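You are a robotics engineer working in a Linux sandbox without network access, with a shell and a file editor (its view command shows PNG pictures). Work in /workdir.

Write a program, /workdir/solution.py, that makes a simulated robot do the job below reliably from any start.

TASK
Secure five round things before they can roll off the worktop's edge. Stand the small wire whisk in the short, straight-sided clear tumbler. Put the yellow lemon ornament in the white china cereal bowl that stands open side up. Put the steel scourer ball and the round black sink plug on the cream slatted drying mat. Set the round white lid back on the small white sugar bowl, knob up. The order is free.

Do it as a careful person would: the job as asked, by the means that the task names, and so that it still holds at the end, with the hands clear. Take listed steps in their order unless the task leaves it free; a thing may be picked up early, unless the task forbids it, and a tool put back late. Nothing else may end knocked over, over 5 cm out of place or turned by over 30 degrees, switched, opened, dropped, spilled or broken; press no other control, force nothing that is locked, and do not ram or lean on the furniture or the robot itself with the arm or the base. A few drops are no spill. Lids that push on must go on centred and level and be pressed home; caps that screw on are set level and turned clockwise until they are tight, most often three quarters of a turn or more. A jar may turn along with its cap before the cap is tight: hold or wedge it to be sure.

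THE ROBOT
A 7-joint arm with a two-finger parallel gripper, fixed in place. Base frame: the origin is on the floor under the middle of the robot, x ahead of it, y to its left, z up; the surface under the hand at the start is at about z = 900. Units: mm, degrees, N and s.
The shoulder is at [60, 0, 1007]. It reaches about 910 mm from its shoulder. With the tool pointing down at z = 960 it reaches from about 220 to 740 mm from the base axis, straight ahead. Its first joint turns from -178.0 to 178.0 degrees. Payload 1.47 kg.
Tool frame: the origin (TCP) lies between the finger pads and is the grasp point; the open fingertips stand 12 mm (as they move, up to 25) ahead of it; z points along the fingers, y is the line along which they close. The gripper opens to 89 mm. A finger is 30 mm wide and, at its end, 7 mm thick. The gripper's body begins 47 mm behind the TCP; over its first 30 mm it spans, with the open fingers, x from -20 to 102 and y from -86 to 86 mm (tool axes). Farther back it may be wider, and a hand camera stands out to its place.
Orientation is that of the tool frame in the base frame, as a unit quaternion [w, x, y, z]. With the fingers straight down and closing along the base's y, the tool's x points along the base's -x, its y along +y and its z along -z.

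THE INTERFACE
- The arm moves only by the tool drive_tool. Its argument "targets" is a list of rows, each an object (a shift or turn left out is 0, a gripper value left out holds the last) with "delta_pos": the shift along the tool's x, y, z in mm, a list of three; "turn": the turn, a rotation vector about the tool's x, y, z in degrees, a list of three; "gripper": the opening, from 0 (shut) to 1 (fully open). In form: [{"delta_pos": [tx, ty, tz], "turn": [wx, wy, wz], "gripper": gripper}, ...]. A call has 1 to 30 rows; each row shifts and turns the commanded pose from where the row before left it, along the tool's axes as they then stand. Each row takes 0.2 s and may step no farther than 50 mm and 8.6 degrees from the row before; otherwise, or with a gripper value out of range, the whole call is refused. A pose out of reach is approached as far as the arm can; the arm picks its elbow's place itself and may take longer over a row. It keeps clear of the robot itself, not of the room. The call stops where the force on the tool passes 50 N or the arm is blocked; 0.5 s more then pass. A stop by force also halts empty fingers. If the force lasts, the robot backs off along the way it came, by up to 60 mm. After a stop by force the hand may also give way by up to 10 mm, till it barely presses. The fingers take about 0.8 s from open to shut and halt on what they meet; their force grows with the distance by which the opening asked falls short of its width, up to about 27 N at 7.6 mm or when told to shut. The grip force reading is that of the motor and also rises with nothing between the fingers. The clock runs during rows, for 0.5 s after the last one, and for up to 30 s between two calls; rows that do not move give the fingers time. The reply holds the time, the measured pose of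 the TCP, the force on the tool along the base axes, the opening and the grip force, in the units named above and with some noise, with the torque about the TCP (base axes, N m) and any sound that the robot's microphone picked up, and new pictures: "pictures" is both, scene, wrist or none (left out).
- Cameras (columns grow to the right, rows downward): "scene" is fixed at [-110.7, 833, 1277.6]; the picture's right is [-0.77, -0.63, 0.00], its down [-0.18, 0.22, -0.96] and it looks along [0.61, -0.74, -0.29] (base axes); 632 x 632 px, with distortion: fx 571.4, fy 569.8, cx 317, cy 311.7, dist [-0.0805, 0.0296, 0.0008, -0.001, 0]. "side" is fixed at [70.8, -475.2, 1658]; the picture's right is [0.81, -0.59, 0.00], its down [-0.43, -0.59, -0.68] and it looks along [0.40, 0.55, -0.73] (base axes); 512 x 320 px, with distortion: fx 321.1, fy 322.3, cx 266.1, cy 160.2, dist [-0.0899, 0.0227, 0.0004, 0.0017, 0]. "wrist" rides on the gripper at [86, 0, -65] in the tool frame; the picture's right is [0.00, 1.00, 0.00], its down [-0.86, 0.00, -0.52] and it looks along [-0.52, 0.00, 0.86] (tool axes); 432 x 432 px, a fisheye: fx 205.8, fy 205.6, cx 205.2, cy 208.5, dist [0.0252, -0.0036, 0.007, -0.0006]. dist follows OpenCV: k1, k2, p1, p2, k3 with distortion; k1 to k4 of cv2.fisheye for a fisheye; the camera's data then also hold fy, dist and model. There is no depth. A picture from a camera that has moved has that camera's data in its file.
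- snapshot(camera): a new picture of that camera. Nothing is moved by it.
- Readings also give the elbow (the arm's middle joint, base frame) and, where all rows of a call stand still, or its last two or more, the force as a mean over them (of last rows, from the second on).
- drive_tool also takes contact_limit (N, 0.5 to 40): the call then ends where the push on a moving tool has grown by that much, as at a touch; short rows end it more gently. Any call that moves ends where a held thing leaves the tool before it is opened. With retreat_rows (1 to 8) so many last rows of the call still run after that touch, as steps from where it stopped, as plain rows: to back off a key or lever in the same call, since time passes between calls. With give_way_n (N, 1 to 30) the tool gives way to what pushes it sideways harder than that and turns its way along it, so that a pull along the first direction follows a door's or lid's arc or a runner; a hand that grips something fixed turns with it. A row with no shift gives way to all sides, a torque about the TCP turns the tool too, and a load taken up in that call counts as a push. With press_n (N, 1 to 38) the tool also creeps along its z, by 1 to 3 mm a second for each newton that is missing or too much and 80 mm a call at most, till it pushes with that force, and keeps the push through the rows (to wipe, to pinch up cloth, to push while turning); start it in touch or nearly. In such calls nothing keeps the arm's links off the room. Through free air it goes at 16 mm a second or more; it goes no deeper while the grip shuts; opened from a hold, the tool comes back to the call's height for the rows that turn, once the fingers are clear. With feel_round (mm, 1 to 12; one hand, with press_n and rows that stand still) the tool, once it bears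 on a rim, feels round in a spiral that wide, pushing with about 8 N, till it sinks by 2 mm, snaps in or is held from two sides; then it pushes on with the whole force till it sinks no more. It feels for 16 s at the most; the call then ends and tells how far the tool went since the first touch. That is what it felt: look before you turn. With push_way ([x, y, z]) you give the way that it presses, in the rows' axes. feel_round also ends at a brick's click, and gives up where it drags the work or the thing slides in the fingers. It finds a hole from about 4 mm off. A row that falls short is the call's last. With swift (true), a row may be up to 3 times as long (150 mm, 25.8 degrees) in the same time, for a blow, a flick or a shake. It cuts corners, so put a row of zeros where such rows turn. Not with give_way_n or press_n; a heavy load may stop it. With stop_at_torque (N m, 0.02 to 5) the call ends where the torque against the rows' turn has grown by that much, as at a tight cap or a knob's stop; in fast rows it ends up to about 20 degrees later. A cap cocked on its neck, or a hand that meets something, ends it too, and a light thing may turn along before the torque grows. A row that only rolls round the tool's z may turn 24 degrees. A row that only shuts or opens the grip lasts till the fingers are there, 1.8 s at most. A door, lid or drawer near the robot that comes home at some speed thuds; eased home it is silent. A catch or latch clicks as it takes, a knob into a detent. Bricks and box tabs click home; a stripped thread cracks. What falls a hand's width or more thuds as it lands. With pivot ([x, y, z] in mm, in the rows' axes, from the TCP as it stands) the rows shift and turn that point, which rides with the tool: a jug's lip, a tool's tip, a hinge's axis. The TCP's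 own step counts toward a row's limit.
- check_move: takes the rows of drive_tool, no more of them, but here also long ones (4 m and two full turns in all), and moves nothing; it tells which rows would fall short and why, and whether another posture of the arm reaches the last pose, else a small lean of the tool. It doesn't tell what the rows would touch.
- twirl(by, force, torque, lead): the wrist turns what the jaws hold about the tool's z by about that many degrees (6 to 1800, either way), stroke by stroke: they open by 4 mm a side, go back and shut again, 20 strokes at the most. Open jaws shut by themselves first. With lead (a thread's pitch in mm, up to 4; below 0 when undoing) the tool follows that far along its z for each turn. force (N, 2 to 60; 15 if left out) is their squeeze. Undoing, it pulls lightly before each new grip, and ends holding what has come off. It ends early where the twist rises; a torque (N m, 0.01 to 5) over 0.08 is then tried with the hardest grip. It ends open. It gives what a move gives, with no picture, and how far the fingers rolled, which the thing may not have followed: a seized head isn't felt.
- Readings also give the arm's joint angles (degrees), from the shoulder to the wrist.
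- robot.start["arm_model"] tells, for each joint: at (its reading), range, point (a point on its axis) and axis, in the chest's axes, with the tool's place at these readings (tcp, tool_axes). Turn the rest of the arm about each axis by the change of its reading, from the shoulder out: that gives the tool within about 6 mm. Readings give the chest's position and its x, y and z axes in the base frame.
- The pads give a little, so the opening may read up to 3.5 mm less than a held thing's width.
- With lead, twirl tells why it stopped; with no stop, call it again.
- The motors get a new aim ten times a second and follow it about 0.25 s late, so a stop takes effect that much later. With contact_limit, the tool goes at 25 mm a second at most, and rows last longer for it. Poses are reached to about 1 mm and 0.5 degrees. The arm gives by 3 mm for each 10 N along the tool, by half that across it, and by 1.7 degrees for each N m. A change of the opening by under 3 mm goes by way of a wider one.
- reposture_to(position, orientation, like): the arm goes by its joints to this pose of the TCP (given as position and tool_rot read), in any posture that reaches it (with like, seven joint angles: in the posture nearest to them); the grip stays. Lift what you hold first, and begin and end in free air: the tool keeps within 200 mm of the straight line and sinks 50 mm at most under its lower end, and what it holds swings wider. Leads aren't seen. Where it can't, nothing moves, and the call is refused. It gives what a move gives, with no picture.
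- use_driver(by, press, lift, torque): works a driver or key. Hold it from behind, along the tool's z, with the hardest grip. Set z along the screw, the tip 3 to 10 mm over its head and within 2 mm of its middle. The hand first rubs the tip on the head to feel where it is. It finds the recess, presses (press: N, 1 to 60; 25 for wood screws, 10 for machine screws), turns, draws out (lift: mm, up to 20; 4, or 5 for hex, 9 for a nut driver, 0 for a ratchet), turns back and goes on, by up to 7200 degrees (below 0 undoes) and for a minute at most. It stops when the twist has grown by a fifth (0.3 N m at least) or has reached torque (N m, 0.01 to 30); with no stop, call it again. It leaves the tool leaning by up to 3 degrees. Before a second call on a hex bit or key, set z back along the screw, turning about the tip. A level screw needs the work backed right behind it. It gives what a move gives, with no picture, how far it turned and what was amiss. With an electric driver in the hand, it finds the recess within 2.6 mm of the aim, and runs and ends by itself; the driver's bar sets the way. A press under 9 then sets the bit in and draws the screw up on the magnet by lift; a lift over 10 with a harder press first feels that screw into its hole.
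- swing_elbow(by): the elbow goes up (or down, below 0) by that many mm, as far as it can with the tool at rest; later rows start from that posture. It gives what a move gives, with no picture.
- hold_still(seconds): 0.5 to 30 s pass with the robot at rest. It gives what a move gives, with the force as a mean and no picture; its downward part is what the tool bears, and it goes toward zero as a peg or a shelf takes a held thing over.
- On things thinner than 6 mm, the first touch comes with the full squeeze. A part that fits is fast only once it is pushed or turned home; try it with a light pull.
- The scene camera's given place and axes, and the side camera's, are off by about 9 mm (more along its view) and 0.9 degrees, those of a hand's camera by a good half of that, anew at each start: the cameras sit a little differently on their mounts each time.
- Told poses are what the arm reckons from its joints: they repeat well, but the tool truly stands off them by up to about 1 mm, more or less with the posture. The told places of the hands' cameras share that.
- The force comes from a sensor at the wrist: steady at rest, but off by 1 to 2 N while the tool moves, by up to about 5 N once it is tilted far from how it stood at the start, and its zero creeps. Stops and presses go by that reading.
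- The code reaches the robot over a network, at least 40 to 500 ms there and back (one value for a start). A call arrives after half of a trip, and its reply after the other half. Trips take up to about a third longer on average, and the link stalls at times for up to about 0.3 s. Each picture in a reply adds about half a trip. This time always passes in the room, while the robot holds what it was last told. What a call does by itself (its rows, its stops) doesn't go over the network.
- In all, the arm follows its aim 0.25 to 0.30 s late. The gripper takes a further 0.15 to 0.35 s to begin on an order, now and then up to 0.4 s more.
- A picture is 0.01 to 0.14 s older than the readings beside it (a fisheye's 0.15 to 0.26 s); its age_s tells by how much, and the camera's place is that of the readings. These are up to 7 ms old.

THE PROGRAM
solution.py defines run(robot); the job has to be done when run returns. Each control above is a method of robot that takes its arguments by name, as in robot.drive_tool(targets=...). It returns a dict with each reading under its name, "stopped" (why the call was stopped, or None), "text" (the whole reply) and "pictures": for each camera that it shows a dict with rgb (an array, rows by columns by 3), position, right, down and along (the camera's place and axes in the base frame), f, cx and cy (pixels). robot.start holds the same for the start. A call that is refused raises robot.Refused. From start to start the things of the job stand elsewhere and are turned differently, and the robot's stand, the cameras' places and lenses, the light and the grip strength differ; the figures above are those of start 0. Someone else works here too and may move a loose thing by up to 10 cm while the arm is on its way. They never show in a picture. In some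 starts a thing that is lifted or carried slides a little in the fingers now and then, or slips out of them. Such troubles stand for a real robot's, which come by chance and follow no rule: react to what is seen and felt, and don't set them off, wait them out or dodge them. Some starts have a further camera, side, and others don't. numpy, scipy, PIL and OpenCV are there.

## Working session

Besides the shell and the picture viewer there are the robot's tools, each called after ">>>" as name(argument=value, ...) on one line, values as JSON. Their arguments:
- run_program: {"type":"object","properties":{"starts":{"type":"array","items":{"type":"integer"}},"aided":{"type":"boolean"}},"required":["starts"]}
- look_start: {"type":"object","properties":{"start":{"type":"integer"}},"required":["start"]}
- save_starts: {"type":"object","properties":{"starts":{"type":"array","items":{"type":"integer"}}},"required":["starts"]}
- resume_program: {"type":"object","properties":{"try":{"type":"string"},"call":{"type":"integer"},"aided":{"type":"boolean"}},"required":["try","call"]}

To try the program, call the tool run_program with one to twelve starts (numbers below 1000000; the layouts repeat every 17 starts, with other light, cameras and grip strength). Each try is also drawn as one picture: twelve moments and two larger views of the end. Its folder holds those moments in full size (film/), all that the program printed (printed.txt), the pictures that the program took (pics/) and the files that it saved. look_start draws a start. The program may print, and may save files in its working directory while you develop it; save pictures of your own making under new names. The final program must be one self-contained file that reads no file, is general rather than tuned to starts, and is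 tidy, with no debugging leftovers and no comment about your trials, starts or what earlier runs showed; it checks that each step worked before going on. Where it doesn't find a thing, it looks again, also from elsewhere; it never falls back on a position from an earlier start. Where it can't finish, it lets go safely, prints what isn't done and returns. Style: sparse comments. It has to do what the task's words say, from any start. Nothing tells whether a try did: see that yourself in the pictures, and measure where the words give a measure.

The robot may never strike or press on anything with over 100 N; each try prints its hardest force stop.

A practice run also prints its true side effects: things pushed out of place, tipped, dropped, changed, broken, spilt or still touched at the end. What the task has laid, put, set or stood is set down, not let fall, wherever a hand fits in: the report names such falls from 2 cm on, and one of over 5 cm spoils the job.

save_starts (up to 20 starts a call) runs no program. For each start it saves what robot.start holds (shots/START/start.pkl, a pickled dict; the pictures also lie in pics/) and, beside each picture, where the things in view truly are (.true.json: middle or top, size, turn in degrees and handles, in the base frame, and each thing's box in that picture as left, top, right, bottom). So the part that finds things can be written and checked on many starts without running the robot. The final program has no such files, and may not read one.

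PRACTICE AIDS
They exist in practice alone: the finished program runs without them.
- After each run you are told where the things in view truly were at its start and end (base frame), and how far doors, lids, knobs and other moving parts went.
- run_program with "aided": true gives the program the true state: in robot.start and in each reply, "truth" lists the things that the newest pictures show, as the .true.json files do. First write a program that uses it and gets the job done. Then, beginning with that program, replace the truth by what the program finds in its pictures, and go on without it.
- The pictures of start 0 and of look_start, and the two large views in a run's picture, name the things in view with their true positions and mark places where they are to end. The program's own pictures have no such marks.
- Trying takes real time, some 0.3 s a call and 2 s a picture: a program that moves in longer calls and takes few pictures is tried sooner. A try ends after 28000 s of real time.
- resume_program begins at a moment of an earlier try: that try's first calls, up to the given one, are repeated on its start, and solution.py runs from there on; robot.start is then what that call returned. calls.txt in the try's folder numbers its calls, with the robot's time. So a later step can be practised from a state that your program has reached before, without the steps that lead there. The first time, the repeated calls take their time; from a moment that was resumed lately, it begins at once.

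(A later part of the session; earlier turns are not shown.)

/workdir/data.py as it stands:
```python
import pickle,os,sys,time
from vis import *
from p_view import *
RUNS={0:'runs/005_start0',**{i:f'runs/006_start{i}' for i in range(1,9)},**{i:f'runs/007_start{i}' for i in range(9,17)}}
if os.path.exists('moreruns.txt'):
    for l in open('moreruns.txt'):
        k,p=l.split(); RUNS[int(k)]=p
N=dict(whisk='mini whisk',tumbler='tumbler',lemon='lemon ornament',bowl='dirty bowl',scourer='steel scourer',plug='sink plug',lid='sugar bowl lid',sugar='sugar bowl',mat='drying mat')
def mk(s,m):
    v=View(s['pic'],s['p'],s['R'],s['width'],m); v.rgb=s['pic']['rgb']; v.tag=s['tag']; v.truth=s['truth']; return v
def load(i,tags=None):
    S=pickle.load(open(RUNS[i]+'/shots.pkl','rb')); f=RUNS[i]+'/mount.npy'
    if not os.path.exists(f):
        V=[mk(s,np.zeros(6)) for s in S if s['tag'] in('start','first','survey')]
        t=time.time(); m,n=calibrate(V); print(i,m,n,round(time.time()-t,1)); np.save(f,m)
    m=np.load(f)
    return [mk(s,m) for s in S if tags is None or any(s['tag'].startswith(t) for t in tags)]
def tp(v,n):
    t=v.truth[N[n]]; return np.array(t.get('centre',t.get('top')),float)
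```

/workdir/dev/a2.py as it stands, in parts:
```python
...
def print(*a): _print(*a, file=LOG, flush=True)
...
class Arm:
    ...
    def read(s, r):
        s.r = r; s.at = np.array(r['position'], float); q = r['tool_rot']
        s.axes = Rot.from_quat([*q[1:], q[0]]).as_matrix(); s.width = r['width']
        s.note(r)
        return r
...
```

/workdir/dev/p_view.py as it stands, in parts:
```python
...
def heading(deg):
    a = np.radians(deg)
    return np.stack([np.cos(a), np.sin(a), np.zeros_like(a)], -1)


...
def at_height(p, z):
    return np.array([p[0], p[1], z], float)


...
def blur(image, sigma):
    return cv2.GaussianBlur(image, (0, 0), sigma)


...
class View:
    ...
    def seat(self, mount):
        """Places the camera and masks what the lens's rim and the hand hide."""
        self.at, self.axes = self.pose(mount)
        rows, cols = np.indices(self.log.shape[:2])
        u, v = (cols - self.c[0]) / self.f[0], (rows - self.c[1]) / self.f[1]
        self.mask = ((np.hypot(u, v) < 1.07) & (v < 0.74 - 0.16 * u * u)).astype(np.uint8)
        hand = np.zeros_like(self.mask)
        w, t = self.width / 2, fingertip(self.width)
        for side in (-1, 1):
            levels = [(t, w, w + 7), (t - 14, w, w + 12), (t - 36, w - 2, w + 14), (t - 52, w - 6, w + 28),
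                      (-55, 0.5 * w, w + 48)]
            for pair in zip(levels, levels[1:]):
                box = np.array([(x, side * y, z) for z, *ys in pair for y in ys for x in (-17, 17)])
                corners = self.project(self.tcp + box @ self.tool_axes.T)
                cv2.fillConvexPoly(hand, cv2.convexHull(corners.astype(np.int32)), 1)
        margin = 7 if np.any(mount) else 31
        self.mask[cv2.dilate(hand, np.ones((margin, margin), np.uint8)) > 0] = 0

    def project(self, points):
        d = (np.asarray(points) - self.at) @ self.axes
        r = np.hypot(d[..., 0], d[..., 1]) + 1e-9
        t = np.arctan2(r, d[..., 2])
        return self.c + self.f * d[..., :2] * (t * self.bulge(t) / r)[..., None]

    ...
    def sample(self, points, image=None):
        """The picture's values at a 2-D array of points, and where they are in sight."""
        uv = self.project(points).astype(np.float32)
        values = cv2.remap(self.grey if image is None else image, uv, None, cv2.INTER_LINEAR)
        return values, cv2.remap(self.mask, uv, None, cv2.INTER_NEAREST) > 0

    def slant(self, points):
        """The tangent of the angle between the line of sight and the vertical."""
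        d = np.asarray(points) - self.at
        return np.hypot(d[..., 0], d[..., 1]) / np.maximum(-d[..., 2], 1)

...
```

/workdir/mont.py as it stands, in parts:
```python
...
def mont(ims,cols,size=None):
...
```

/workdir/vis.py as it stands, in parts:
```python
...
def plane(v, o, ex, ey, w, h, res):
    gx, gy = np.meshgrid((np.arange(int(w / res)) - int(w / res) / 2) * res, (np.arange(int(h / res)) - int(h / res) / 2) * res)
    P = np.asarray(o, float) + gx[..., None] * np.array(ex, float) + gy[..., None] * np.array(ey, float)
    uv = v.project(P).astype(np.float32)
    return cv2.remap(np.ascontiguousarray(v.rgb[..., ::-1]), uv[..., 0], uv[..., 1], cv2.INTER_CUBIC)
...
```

View /workdir/v/a.png

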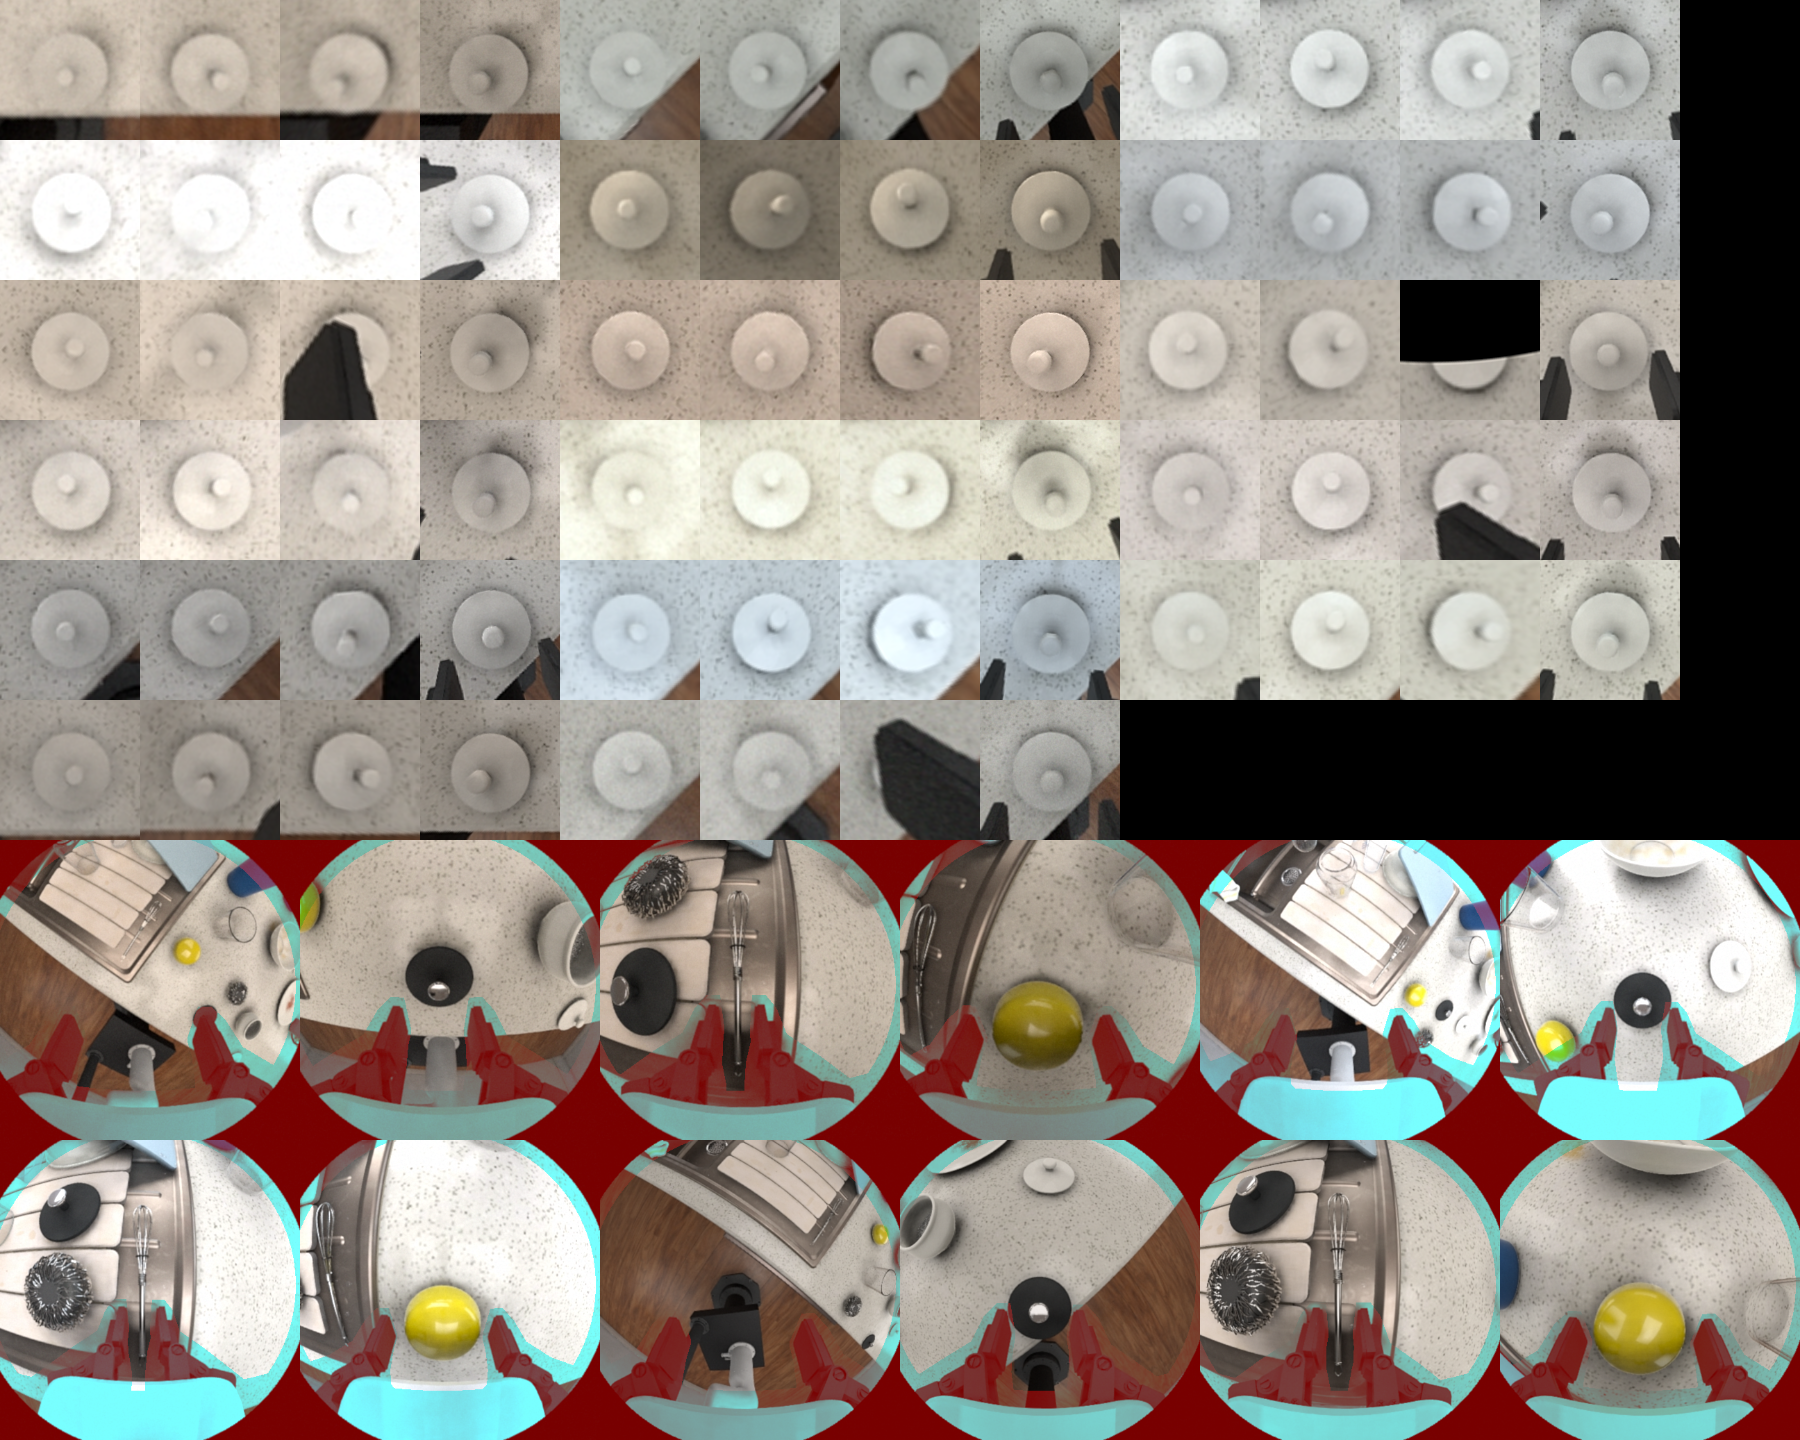

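```bash
cd /workdir; python3 - <<'E'
s=open('dev/p_view.py').read()
s=s.replace("""        self.mask = ((np.hypot(u, v) < 1.07) & (v < 0.74 - 0.16 * u * u)).astype(np.uint8)
""","""        palm = self.project(self.tcp + np.array([(38, y, -53) for y in range(-60, 61, 20)]) @ self.tool_axes.T)
        self.mask = ((np.hypot(u, v) < 1.08) & (rows < np.interp(cols, *palm.T))).astype(np.uint8)
""")
open('dev/p_view.py','w').write(s)
E
cat > t4.py <<'E'
from data import *
Z=dict(lemon=923,scourer=918,plug=905,lid=908,sugar=965,tumbler=992,bowl=968)
prof={n:[] for n in Z}; ims=[]
for i in range(17):
    V=load(i,['survey'])
    for n,z in Z.items():
        c=at_height(tp(V[-1],n),z); rr=np.arange(0,90,1.0)
        P=c+rr[None,:,None]*heading(np.arange(0,360,5.0))[:,None]
        k=0
        for v in sorted(V,key=lambda v:v.slant(c)):
            L,ok=v.sample(P,v.log)
            if v.slant(c)<0.9 and ok[:,:50].all():
                g=L.mean(2); hp=v.sample(P,abs(v.grey-blur(v.grey,1.5)))[0]
                prof[n].append([np.median(g,0),np.median((L[...,0]+L[...,1])/2-L[...,2],0),np.median(L[...,0]-L[...,1],0),hp.mean(0)]); k+=1
                if k<=2 and n in('bowl','tumbler','sugar','scourer') and i%2: ims.append((n,plane(v,c,(0,-1,0),(-1,0,0),*((180,180,1.8) if n=='bowl' else (130,130,1.3)))))
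for n in Z:
    A=np.array(prof[n]); idx={'bowl':[10,40,60,66,68,70,71,72,73,74,75,76,78,84]}.get(n,[5,15,25,29,31,33,34,35,36,37,38,39,40,42,46,52])
    print(n,len(A),idx)
    for c,name in enumerate(['grey','yel','rg','hp']):
        if c in(1,2) and n!='lemon': continue
        for q in (5,50,95):
            if c==3 and n not in ('lid','scourer','plug','sugar'): continue
            if q!=50 and n in('tumbler','bowl'): continue
            print('  ',name,q,(np.percentile(A[:,c],q,axis=0)[idx]*(100 if c<3 else 1000)).round().astype(int))
cv2.imwrite('v/a.png',mont([b for a,b in sorted(ims,key=lambda x:x[0])],16))
E
python3 t4.py
```

```text
lemon 61 [5, 15, 25, 29, 31, 33, 34, 35, 36, 37, 38, 39, 40, 42, 46, 52]
   grey 5 [-36 -56 -64 -60 -56 -50 -47 -44 -41 -40 -40 -38 -39 -39 -32 -23]
   grey 50 [-13 -42 -56 -52 -46 -35 -31 -27 -25 -24 -22 -20 -18 -17 -14 -10]
   grey 95 [  0 -28 -49 -42 -34 -23 -19 -17 -15 -13 -11 -10  -9  -9  -5  -3]
   yel 5 [ 39  84 114  89  65  30  18  10   5   3   1   0  -1  -1  -1  -1]
   yel 50 [ 60 113 133 107  85  60  48  37  27  19  13   7   5   2   1   1]
   yel 95 [100 141 156 116 109  91  81  70  60  47  35  25  17   7   4   3]
   rg 5 [ 0  4  6  5  5  3  2  1  0  0 -1 -1 -1 -1 -1 -2]
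   rg 50 [5 7 7 7 6 5 4 3 3 2 1 1 0 0 0 0]
   rg 95 [7 8 8 8 8 7 6 6 5 5 4 3 2 1 1 1]
scourer 56 [5, 15, 25, 29, 31, 33, 34, 35, 36, 37, 38, 39, 40, 42, 46, 52]
   grey 5 [ -92  -91 -104  -98  -89  -79  -75  -69  -63  -59  -53  -47  -40  -33  -25  -19]
   grey 50 [-76 -76 -88 -86 -72 -61 -56 -51 -45 -37 -31 -27 -23 -19 -14  -9]
   grey 95 [-66 -61 -72 -70 -57 -45 -41 -37 -31 -26 -21 -16 -13 -11  -7  -4]
   hp 5 [ 14  74 110 105  82  62  57  53  44  42  37  31  26  18  13  13]
   hp 50 [ 44 112 146 141 116 103  92  85  72  65  56  51  46  34  24  20]
   hp 95 [125 177 205 196 166 149 135 124 116 107  96  83  75  60  42  41]
plug 60 [5, 15, 25, 29, 31, 33, 34, 35, 36, 37, 38, 39, 40, 42, 46, 52]
   grey 5 [-153 -134 -129 -128 -127 -128 -130 -132 -132 -133 -129 -119  -91  -41  -21  -17]
   grey 50 [-132 -125 -122 -120 -120 -120 -121 -122 -123 -122 -117  -99  -70  -29  -13   -8]
   grey 95 [  26 -110 -113 -113 -113 -114 -115 -116 -115 -113 -100  -75  -52  -12   -3    0]
   hp 5 [ 96  55  11   9   9  12  24  47 103 135 144 132 110 114  30  12]
   hp 50 [165  93  35  31  28  40  65 110 157 205 209 182 159 160  55  20]
   hp 95 [255 130  66  51  51  80 110 166 222 277 314 298 220 227 101  42]
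lid 53 [5, 15, 25, 29, 31, 33, 34, 35, 36, 37, 38, 39, 40, 42, 46, 52]
   grey 5 [-14  -4  -1  -1  -1  -1  -2  -2  -3  -5  -8 -13 -19 -27 -24 -17]
   grey 50 [ -6   1   3   3   3   3   3   3   2   0  -2  -7 -11 -16 -14  -7]
   grey 95 [ 6  7 10 11 10 10 10  9  8  7  4 -2 -5 -7 -5 -1]
   hp 5 [19  6  3  3  3  7 11 16 17 17 20 22 24 20 13 12]
   hp 50 [34 12  5  5  7 13 19 27 39 41 42 41 45 45 21 20]
   hp 95 [76 21  9  9 16 35 44 55 65 69 72 78 84 84 47 49]
sugar 47 [5, 15, 25, 29, 31, 33, 34, 35, 36, 37, 38, 39, 40, 42, 46, 52]
   grey 5 [-107 -100  -96  -97  -97  -76  -57  -32  -15  -11   -8   -8  -12  -14  -16  -17]
   grey 50 [-74 -81 -75 -67 -62 -50 -38 -21  -7  -1  -1  -2  -6  -9 -10 -10]
   grey 95 [-48 -57 -63 -54 -47 -31 -22 -11   1   8   6   5   0  -4  -5  -4]
   hp 5 [28 29 29 37 52 67 69 72 80 78 71 47 32 18 12 13]
   hp 50 [ 43  40  42  53  75  99 100 107 118 121 104  76  51  27  17  21]
   hp 95 [ 80  62  60  98 132 150 145 140 166 180 143  89  71  44  33  36]
tumbler 37 [5, 15, 25, 29, 31, 33, 34, 35, 36, 37, 38, 39, 40, 42, 46, 52]
   grey 50 [-12 -13 -11 -11 -11 -12 -13 -19 -24 -38 -50 -51 -42 -14  -8  -9]
bowl 34 [10, 40, 60, 66, 68, 70, 71, 72, 73, 74, 75, 76, 78, 84]
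   grey 50 [-13 -13 -15 -13 -12  -7  -4  -3  -2  -4  -7 -11 -15 -12]
```

View /workdir/v/a.png

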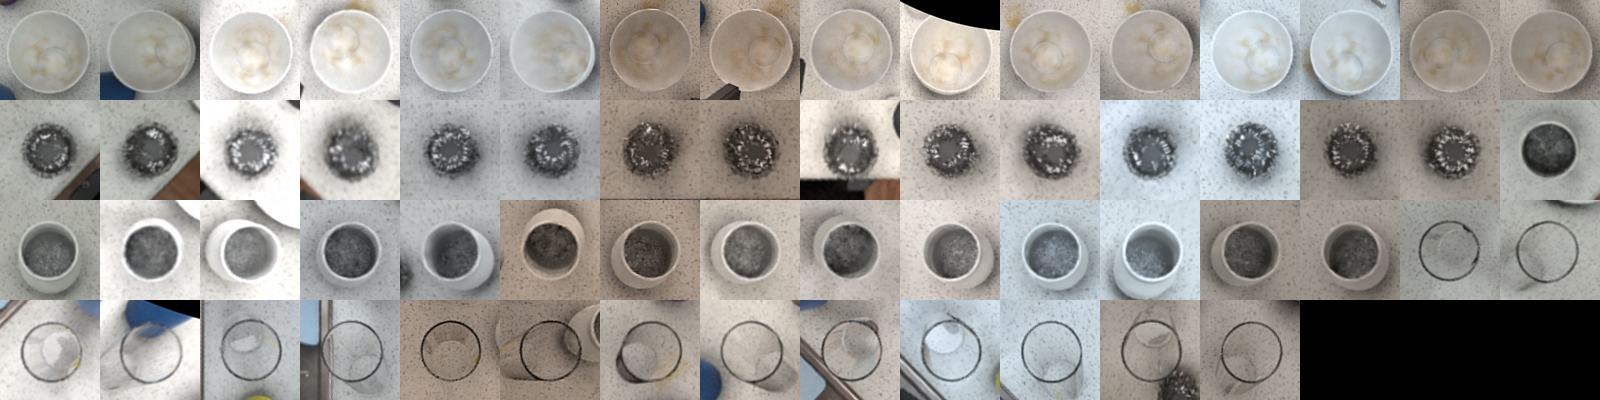

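```bash
cd /workdir; ls; ls dev runs | head -80; cat dev/a2.py
```

```text
data.py
dev
mont.py
pics
runs
sheet.py
shots
solution.py
start0
t1.py
t2.py
t3.py
t4.py
v
vis.py
dev:
a1.py
a2.py
base0.py
cam.py
p_view.py
x1.py
x2.py

runs:
002_start0
003_start0
004_start0
005_start0
006_start1
006_start2
006_start3
006_start4
006_start5
006_start6
006_start7
006_start8
007_start10
007_start11
007_start12
007_start13
007_start14
007_start15
007_start16
007_start9
import numpy as np, cv2, pickle
from scipy.spatial.transform import Rotation as Rot
TOP = 900.0
LOG = open('log.txt', 'w')
_print = print
def print(*a): _print(*a, file=LOG, flush=True)
SHOULDER = np.array([60, 0, 1007.0])
UP = np.array([0, 0, 1.0])
CAMERA = np.array([86, 0, -64.0])

def heading(deg):
    return np.array([np.cos(np.radians(deg)), np.sin(np.radians(deg)), 0.0])
def bearing(v):
    return float(np.degrees(np.arctan2(v[1], v[0])))
def wrap(a):
    return (a + 180) % 360 - 180
def tool(yaw, lean=0.0, toward=None):
    """Fingers down with the camera on the side yaw, then leant so that they point toward a heading."""
    toward = yaw if toward is None else toward
    tilt = Rot.from_rotvec(heading(toward - 90) * lean, degrees=True)
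    return (tilt * Rot.from_euler('z', yaw, degrees=True)).as_matrix() @ np.diag([1.0, -1, -1])
def tip(width):
    return float(np.interp(width, [0, 22, 36, 53, 76, 89], [24, 24.5, 23.7, 21.7, 16.4, 11.5]))
def stretch(p, R):
    d = p - 247 * R[:, 2] - SHOULDER
    along = d @ R[:, 2]
    return np.hypot(along, np.sqrt(max(d @ d - along ** 2, 0)) - 76)
def azim(p):
    return bearing(np.asarray(p)[:2] - SHOULDER[:2])
def yaw_of(R):
    z = R[:, 2]; ax = np.cross(z, -UP); n = np.linalg.norm(ax)
    x = R[:, 0] if n < 1e-6 else Rot.from_rotvec(ax / n * np.arctan2(n, -z[2])).apply(R[:, 0])
    return bearing(x)
def roll_of(p, R):
    return wrap(yaw_of(R) - azim(p))
def hand_points(w):
    pts = []
    for s in (-1, 1):
        for x in (-15, 0, 15):
            pts += [(x, s * (w / 2), tip(w)), (x, s * (w / 2 + 7), tip(w)), (x, s * (w / 2 + 12), tip(w) - 20), (x, s * (w / 2 + 22), tip(w) - 42), (x * 1.3, s * (w / 2 + 42), -47), (x * 1.3, s * (w / 2 + 42), -77), (x * 1.3, s * w / 4, -47)]
        for x in (45, 70, 102):
            pts += [(x, s * 25, -47), (x, 0, -47), (x + 5, s * 25, -85)]
    for z in (-80, -120, -160, -210, -260):
        pts += [(50 * np.cos(a), 52 * np.sin(a), z) for a in np.arange(8) * np.pi / 4]
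    return np.array(pts, float)
def clearance(pts, cyl):
    if not len(cyl): return 99.0
    cyl = np.array(cyl)
    side = np.linalg.norm(pts[:, None, :2] - cyl[:, :2], axis=-1) - cyl[:, 2]
    up = pts[:, None, 2] - cyl[:, 3]
    return float(np.where((side > 0) & (up > 0), np.hypot(side, up), np.maximum(side, up)).min())

class Arm:
    def __init__(s, robot):
        s.robot = robot; s.shots = []; s.truth = {}; s.read(robot.start); s.p, s.R = s.at, s.axes
        s.shots.append(dict(tag='start', pic=robot.start['pictures']['wrist'], p=s.at, R=s.axes, truth=dict(s.truth), width=s.width))
    def read(s, r):
        s.r = r; s.at = np.array(r['position'], float); q = r['tool_rot']
        s.axes = Rot.from_quat([*q[1:], q[0]]).as_matrix(); s.width = r['width']
        s.note(r)
        return r
    def note(s, r):
        for t in r.get('truth', []) or []:
            s.truth[t['name']] = t
    def move(s, p, R=None, step=45.0, grip=None, **kw):
        R = s.R if R is None else R; p = np.asarray(p, float)
        y0 = azim(s.p) + roll_of(s.p, s.R); y1 = azim(p) + roll_of(p, R)
        t0 = Rot.from_matrix(s.R @ tool(y0).T).as_rotvec(); t1 = Rot.from_matrix(R @ tool(y1).T).as_rotvec()
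        n = int(max(np.linalg.norm(p - s.p) / step, (abs(y1 - y0) + np.degrees(np.linalg.norm(t1 - t0))) / 8.0)) + 1
        poses = [(s.p + (p - s.p) * k / n, Rot.from_rotvec(t0 + (t1 - t0) * k / n).as_matrix() @ tool(y0 + (y1 - y0) * k / n)) for k in range(n + 1)]
        rows = [{'delta_pos': (Ra.T @ (pb - pa)).tolist(), 'turn': Rot.from_matrix(Ra.T @ Rb).as_rotvec(degrees=True).tolist()} for (pa, Ra), (pb, Rb) in zip(poses, poses[1:])]
        if grip is not None: rows[0]['gripper'] = grip / 88.8
        for i in range(0, n, 30):
            r = s.read(s.robot.drive_tool(targets=rows[i:i + 30], **kw))
            if r['stopped']: break
        off = np.linalg.norm(s.at - p); e = Rot.from_matrix(R.T @ s.axes)
        if r['stopped'] or off > 4:
            s.p, s.R = s.at, s.axes
        else:
            s.p, s.R = p + 0.3 * (s.at - p), R @ Rot.from_rotvec(0.3 * e.as_rotvec()).as_matrix()
        print(' go', r['time_s'], p.round(1), 'err', (s.at - p).round(1), round(np.degrees(e.magnitude()), 1), 'F', r['ft_force'], 'w', r['width'], 'J', [int(j) for j in r['joint angles']], r['stopped'] or '', [l for l in r['text'].split('\n') if 'sound' in l or 'hear' in l] or '')
        return r['stopped']
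    def grip(s, w):
        r = s.read(s.robot.drive_tool(targets=[{'gripper': min(1.0, w / 88.8)}]))
        print(' grip', w, r['width'], r['grasp_force'], r['ft_force'], r['stopped'] or '', [l for l in r['text'].split('\n') if 'sound' in l or 'hear' in l] or '')
    def snap(s, tag):
        r = s.read(s.robot.drive_tool(targets=[{}], pictures='wrist'))
        s.shots.append(dict(tag=tag, pic=r['pictures']['wrist'], p=s.at, R=s.axes, truth=dict(s.truth), width=s.width))
    def pos(s, n):
        t = s.truth[n]; return np.array(t.get('centre', t.get('top')), float)
    def show(s, n):
        t = s.truth[n]; print(' true', n, t['centre'], t.get('yaw'), t.get('tilt'), t.get('foot_top_z'), t.get('size') if n == S else '')

W, T, L, B, S, P, D, G = 'mini whisk', 'tumbler', 'lemon ornament', 'dirty bowl', 'steel scourer', 'sink plug', 'sugar bowl lid', 'sugar bowl'
SIZE = {T: (40, 92), L: (34, 46), B: (75, 68), S: (36, 35), P: (40, 32), D: (39, 36), G: (45, 65)}

def run(robot):
    a = Arm(robot)
    try:
        job(a, robot)
    finally:
        pickle.dump(a.shots, open('shots.pkl', 'wb'))

def job(a, robot):
    th = a.truth['drying mat']['yaw'] + 90
    mat = a.pos('drying mat')
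    K = lambda u, v, z=TOP: np.r_[(mat + u * heading(th) + v * heading(th + 90))[:2], z]
    def obstacles(*but):
        o = [(*a.pos(n)[:2], r, a.pos(n)[2] + h / 2 if n != B else 968) for n, (r, h) in SIZE.items() if n not in but]
        return o + [(*K(190, -274)[:2], 44, 1108), (*K(-36, 81)[:2], 39, 1046), (*K(127, -36)[:2], 100, 1053), (*K(127, -130)[:2], 90, 990), (*K(340, -470)[:2], 40, 1125)]
    az = azim(a.p)
    R = tool(az, 15); q = Rot.from_matrix(R).as_quat()
    a.read(robot.reposture_to(position=(SHOULDER * [1, 1, 0] + 380 * heading(az) + 1250 * UP).tolist(), orientation=[q[3], *q[:3]], like=[az, 0, 0, 80, 0, 60, 0])); a.p, a.R = a.at, a.axes
    a.snap('first')
    for da, rad, lean in [(36, 420, 15), (12, 340, 15), (-15, 340, 15), (-42, 400, 15), (-42, 620, 25), (-22, 620, 25), (-2, 620, 25), (20, 620, 25)]:
        a.move(SHOULDER * [1, 1, 0] + rad * heading(th + da) + 1180 * UP, tool(th + da, lean)); a.snap('survey')

    def travel(p, R, but, held=0):
        z = max(p[2], a.p[2]); obs = obstacles(*but)
        pts = np.vstack([hand_points(max(a.width, 30)), [(40 * np.cos(t), 40 * np.sin(t), 24 + held) for t in np.arange(8) * np.pi / 4]])
        while min(clearance(np.r_[(a.p + (p - a.p) * k)[:2], z] + pts @ Rk.T, obs) for k in np.linspace(0, 1, 25) for Rk in (a.R, R)) < 20 and z < 1200: z += 10
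        if z > a.p[2] + 1 and a.move(np.r_[a.p[:2], z]) : return True
        if a.move(np.r_[p[:2], z], R): return True
        if z > p[2] + 1: return a.move(p, R)

    def best(c, dz, w, but, leans, rel=None):
        out = []
        for lean in leans:
            for roll in range(-120, 121, 15):
                R = tool(azim(c) + roll, lean, azim(c) + (roll if rel is not None else roll))
                p = c + dz * UP - tip(w) * R[:, 2]
                st = max(stretch(p, R), stretch(p + 90 * UP, R))
                cl = clearance(p + hand_points(w) @ R.T, obstacles(*but))
                out.append((max(0, st - 625) * 3 + max(0, 25 - cl) * 2 + abs(roll) * 0.05 + lean * 0.3, lean, roll, R, st, cl))
        return min(out, key=lambda o: o[0])

    def pick_place(n, dest, dz, wopen, wheld, dn, rise):
        for attempt in range(4):
            print('==', n, attempt)
            c = np.r_[a.pos(n)[:2], TOP]; d = dest()
            lean = min((0, 8, 16, 24, 32), key=lambda l: best(c, dz, wopen, [n], [l])[0] + best(d, dz, wheld, [n, dn], [l])[0])
            _, _, roll, R, st, cl = best(c, dz, wopen, [n], [lean]); print(' lean', lean, 'roll', roll, round(st), round(cl))
            a.grip(88.8)
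            travel(c + 150 * UP, R, [], 0); a.snap('over ' + n)
            if np.linalg.norm(a.pos(n)[:2] - c[:2]) > 5: print('MOVED', c, a.pos(n)); continue
            p = c + dz * UP - tip(wheld) * R[:, 2]
            a.move(p + 55 * UP, R, grip=wopen); a.snap('pre ' + n)
            if np.linalg.norm(a.pos(n)[:2] - c[:2]) > 5: print('MOVED', c, a.pos(n)); continue
            a.move(p, R, step=6, contact_limit=5); a.snap('at ' + n); a.show(n)
            a.grip(42 if n == S else 0); a.show(n)
            off = a.at - c
            if a.move(p + 60 * UP, R, step=15): a.snap('lost ' + n); a.show(n); continue
            a.snap('held ' + n); a.show(n); print(' in hand', (a.axes.T @ (a.pos(n) - a.at)).round(1))
            d = dest()
            _, _, roll, R2, st, cl = best(d, dz, wheld, [n, dn], [lean]); print(' place roll', roll, round(st), round(cl))
            off = R2 @ R.T @ off
            if travel(d + off + rise * UP - 70 * heading(yaw_of(R2)), R2, [n], 20): a.snap('lost ' + n); a.show(n); continue
            a.snap('dest ' + n); a.show(n); print(' in hand', (a.axes.T @ (a.pos(n) - a.at)).round(1))
            if np.linalg.norm(dest() - d) > 3: print('DEST MOVED', d, dest())
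            d = dest() + (3 * heading(np.random.uniform(0, 360)) if n == D else 0)
            a.move(d + off + rise * UP, R2); a.snap('above ' + n)
            a.move(d + off + 15 * UP, R2, step=20)
            a.move(d + off - 15 * UP, R2, step=2, contact_limit=3); a.snap('down ' + n); a.show(n); print(' rest z', round((a.at - off)[2], 1))
            if n == D and (a.at - off)[2] > 961:
                a.show(G)
                r = a.read(robot.drive_tool(targets=[{}] * 3, press_n=5, feel_round=5, push_way=(a.R.T @ -UP).tolist())); a.p, a.R = a.at, a.axes
                print('FEEL', r['time_s'], r['ft_force'], r['stopped'], round((a.at - off)[2], 1)); a.show(n); a.show(G)
            a.grip(84 if n == S else a.width + 14); a.snap('open ' + n); a.show(n)
            a.move(a.p + 70 * UP, step=20); a.snap('after ' + n); a.show(n)
            a.move(a.p + 60 * UP - 40 * heading(yaw_of(R2)), grip=88.8); a.snap('after2 ' + n)
            return
    for attempt in range(3):
        print('== whisk')
        c = a.pos(W); yaw = a.truth[W]['yaw'] + 90; u = heading(yaw)
        travel(c - 75 * u + 140 * UP, tool(yaw, 15), []); a.snap('over whisk')
        a.move(c - 75 * u + 75 * UP, tool(yaw, 20)); a.snap('over2 whisk')
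        if np.linalg.norm(a.pos(W) - c) > 5: print('MOVED', c, a.pos(W)); continue
        R = tool(yaw, 35)
        g = np.r_[(c - 42 * u)[:2], 901.0]
        p = g - R @ [-15, 0, 24.5]
        a.move(p + 25 * UP, R, grip=26); a.snap('pre whisk')
        a.move(p - 6 * UP, R, step=2, contact_limit=2.5); print(' floor', (a.at + a.axes @ [-15, 0, 24.5]).round(1))
        a.move(a.p + 0.7 * UP); a.snap('at whisk')
        a.grip(0); a.show(W)
        if a.move(a.p + 60 * UP, step=12): a.snap('lost whisk'); a.show(W); continue
        a.snap('held whisk'); a.show(W); print(' in hand', (a.axes.T @ (a.pos(W) - a.at)).round(1))
        ax = R.T @ (u + 0.05 * UP); ax /= np.linalg.norm(ax)
        end = a.axes.T @ (a.pos(W) - a.at) + 78 * ax
        t = a.pos(T); out = []
        for roll in range(-165, 166, 15):
            y = azim(t) + roll; R2 = tool(y, 35 - 65)
            q = np.r_[(t + 14 * heading(y))[:2], 920] - R2 @ end
            st = max(stretch(q, R2), stretch(q + 110 * UP, R2)); cl = clearance(q + hand_points(30) @ R2.T, obstacles(T))
            out.append((max(0, st - 620) * 3 + max(0, 30 - cl) * 2 + abs(roll) * 0.05, roll, R2, q, st, cl))
        _, roll, R2, q, st, cl = min(out, key=lambda o: o[0]); print(' place roll', roll, round(st), round(cl))
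        if a.move(np.r_[a.p[:2], 1130]) or a.move(q + 110 * UP, R2): a.snap('lost whisk'); a.show(W); continue
        a.snap('dest whisk'); a.show(W); print(' in hand', (a.axes.T @ (a.pos(W) - a.at)).round(1))
        if np.linalg.norm(a.pos(T) - t) > 3: print('DEST MOVED', t, a.pos(T)); q += a.pos(T) - t; a.move(q + 110 * UP, R2)
        a.move(q + 15 * UP, R2, step=10); a.snap('in whisk'); a.show(W)
        a.move(q - 10 * UP, R2, step=2, contact_limit=1.5); a.snap('down whisk'); a.show(W); print(' end', (a.at + a.axes @ end).round(1))
        a.grip(30); a.snap('open whisk'); a.show(W)
        a.move(a.p - 60 * a.R[:, 2], step=15); a.snap('after whisk'); a.show(W)
        a.move(np.r_[a.p[:2], 1150], grip=88.8)
        a.move(np.r_[(t - 90 * heading(azim(t)))[:2], 1150], tool(azim(t), 20)); a.snap('after2 whisk')
        break
    SIZE[T] = (65, 230)
    pick_place(D, lambda: np.r_[a.pos(G)[:2], 959], 23, 50, 17, G, 35)
    pick_place(L, lambda: np.r_[a.pos(B)[:2], 908], 14, 88.8, 66, B, 85)
    pick_place(P, lambda: K(-30, -55, 913), 14, 50, 20, None, 40)
    pick_place(S, lambda: K(-122, -65, 913), 6, 88.8, 45, None, 40)
    for da, rad, lean in [(25, 480, 20), (-5, 520, 20), (-35, 520, 20)]:
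        a.move(SHOULDER * [1, 1, 0] + rad * heading(th + da) + 1180 * UP, tool(th + da, lean)); a.snap('final')
```

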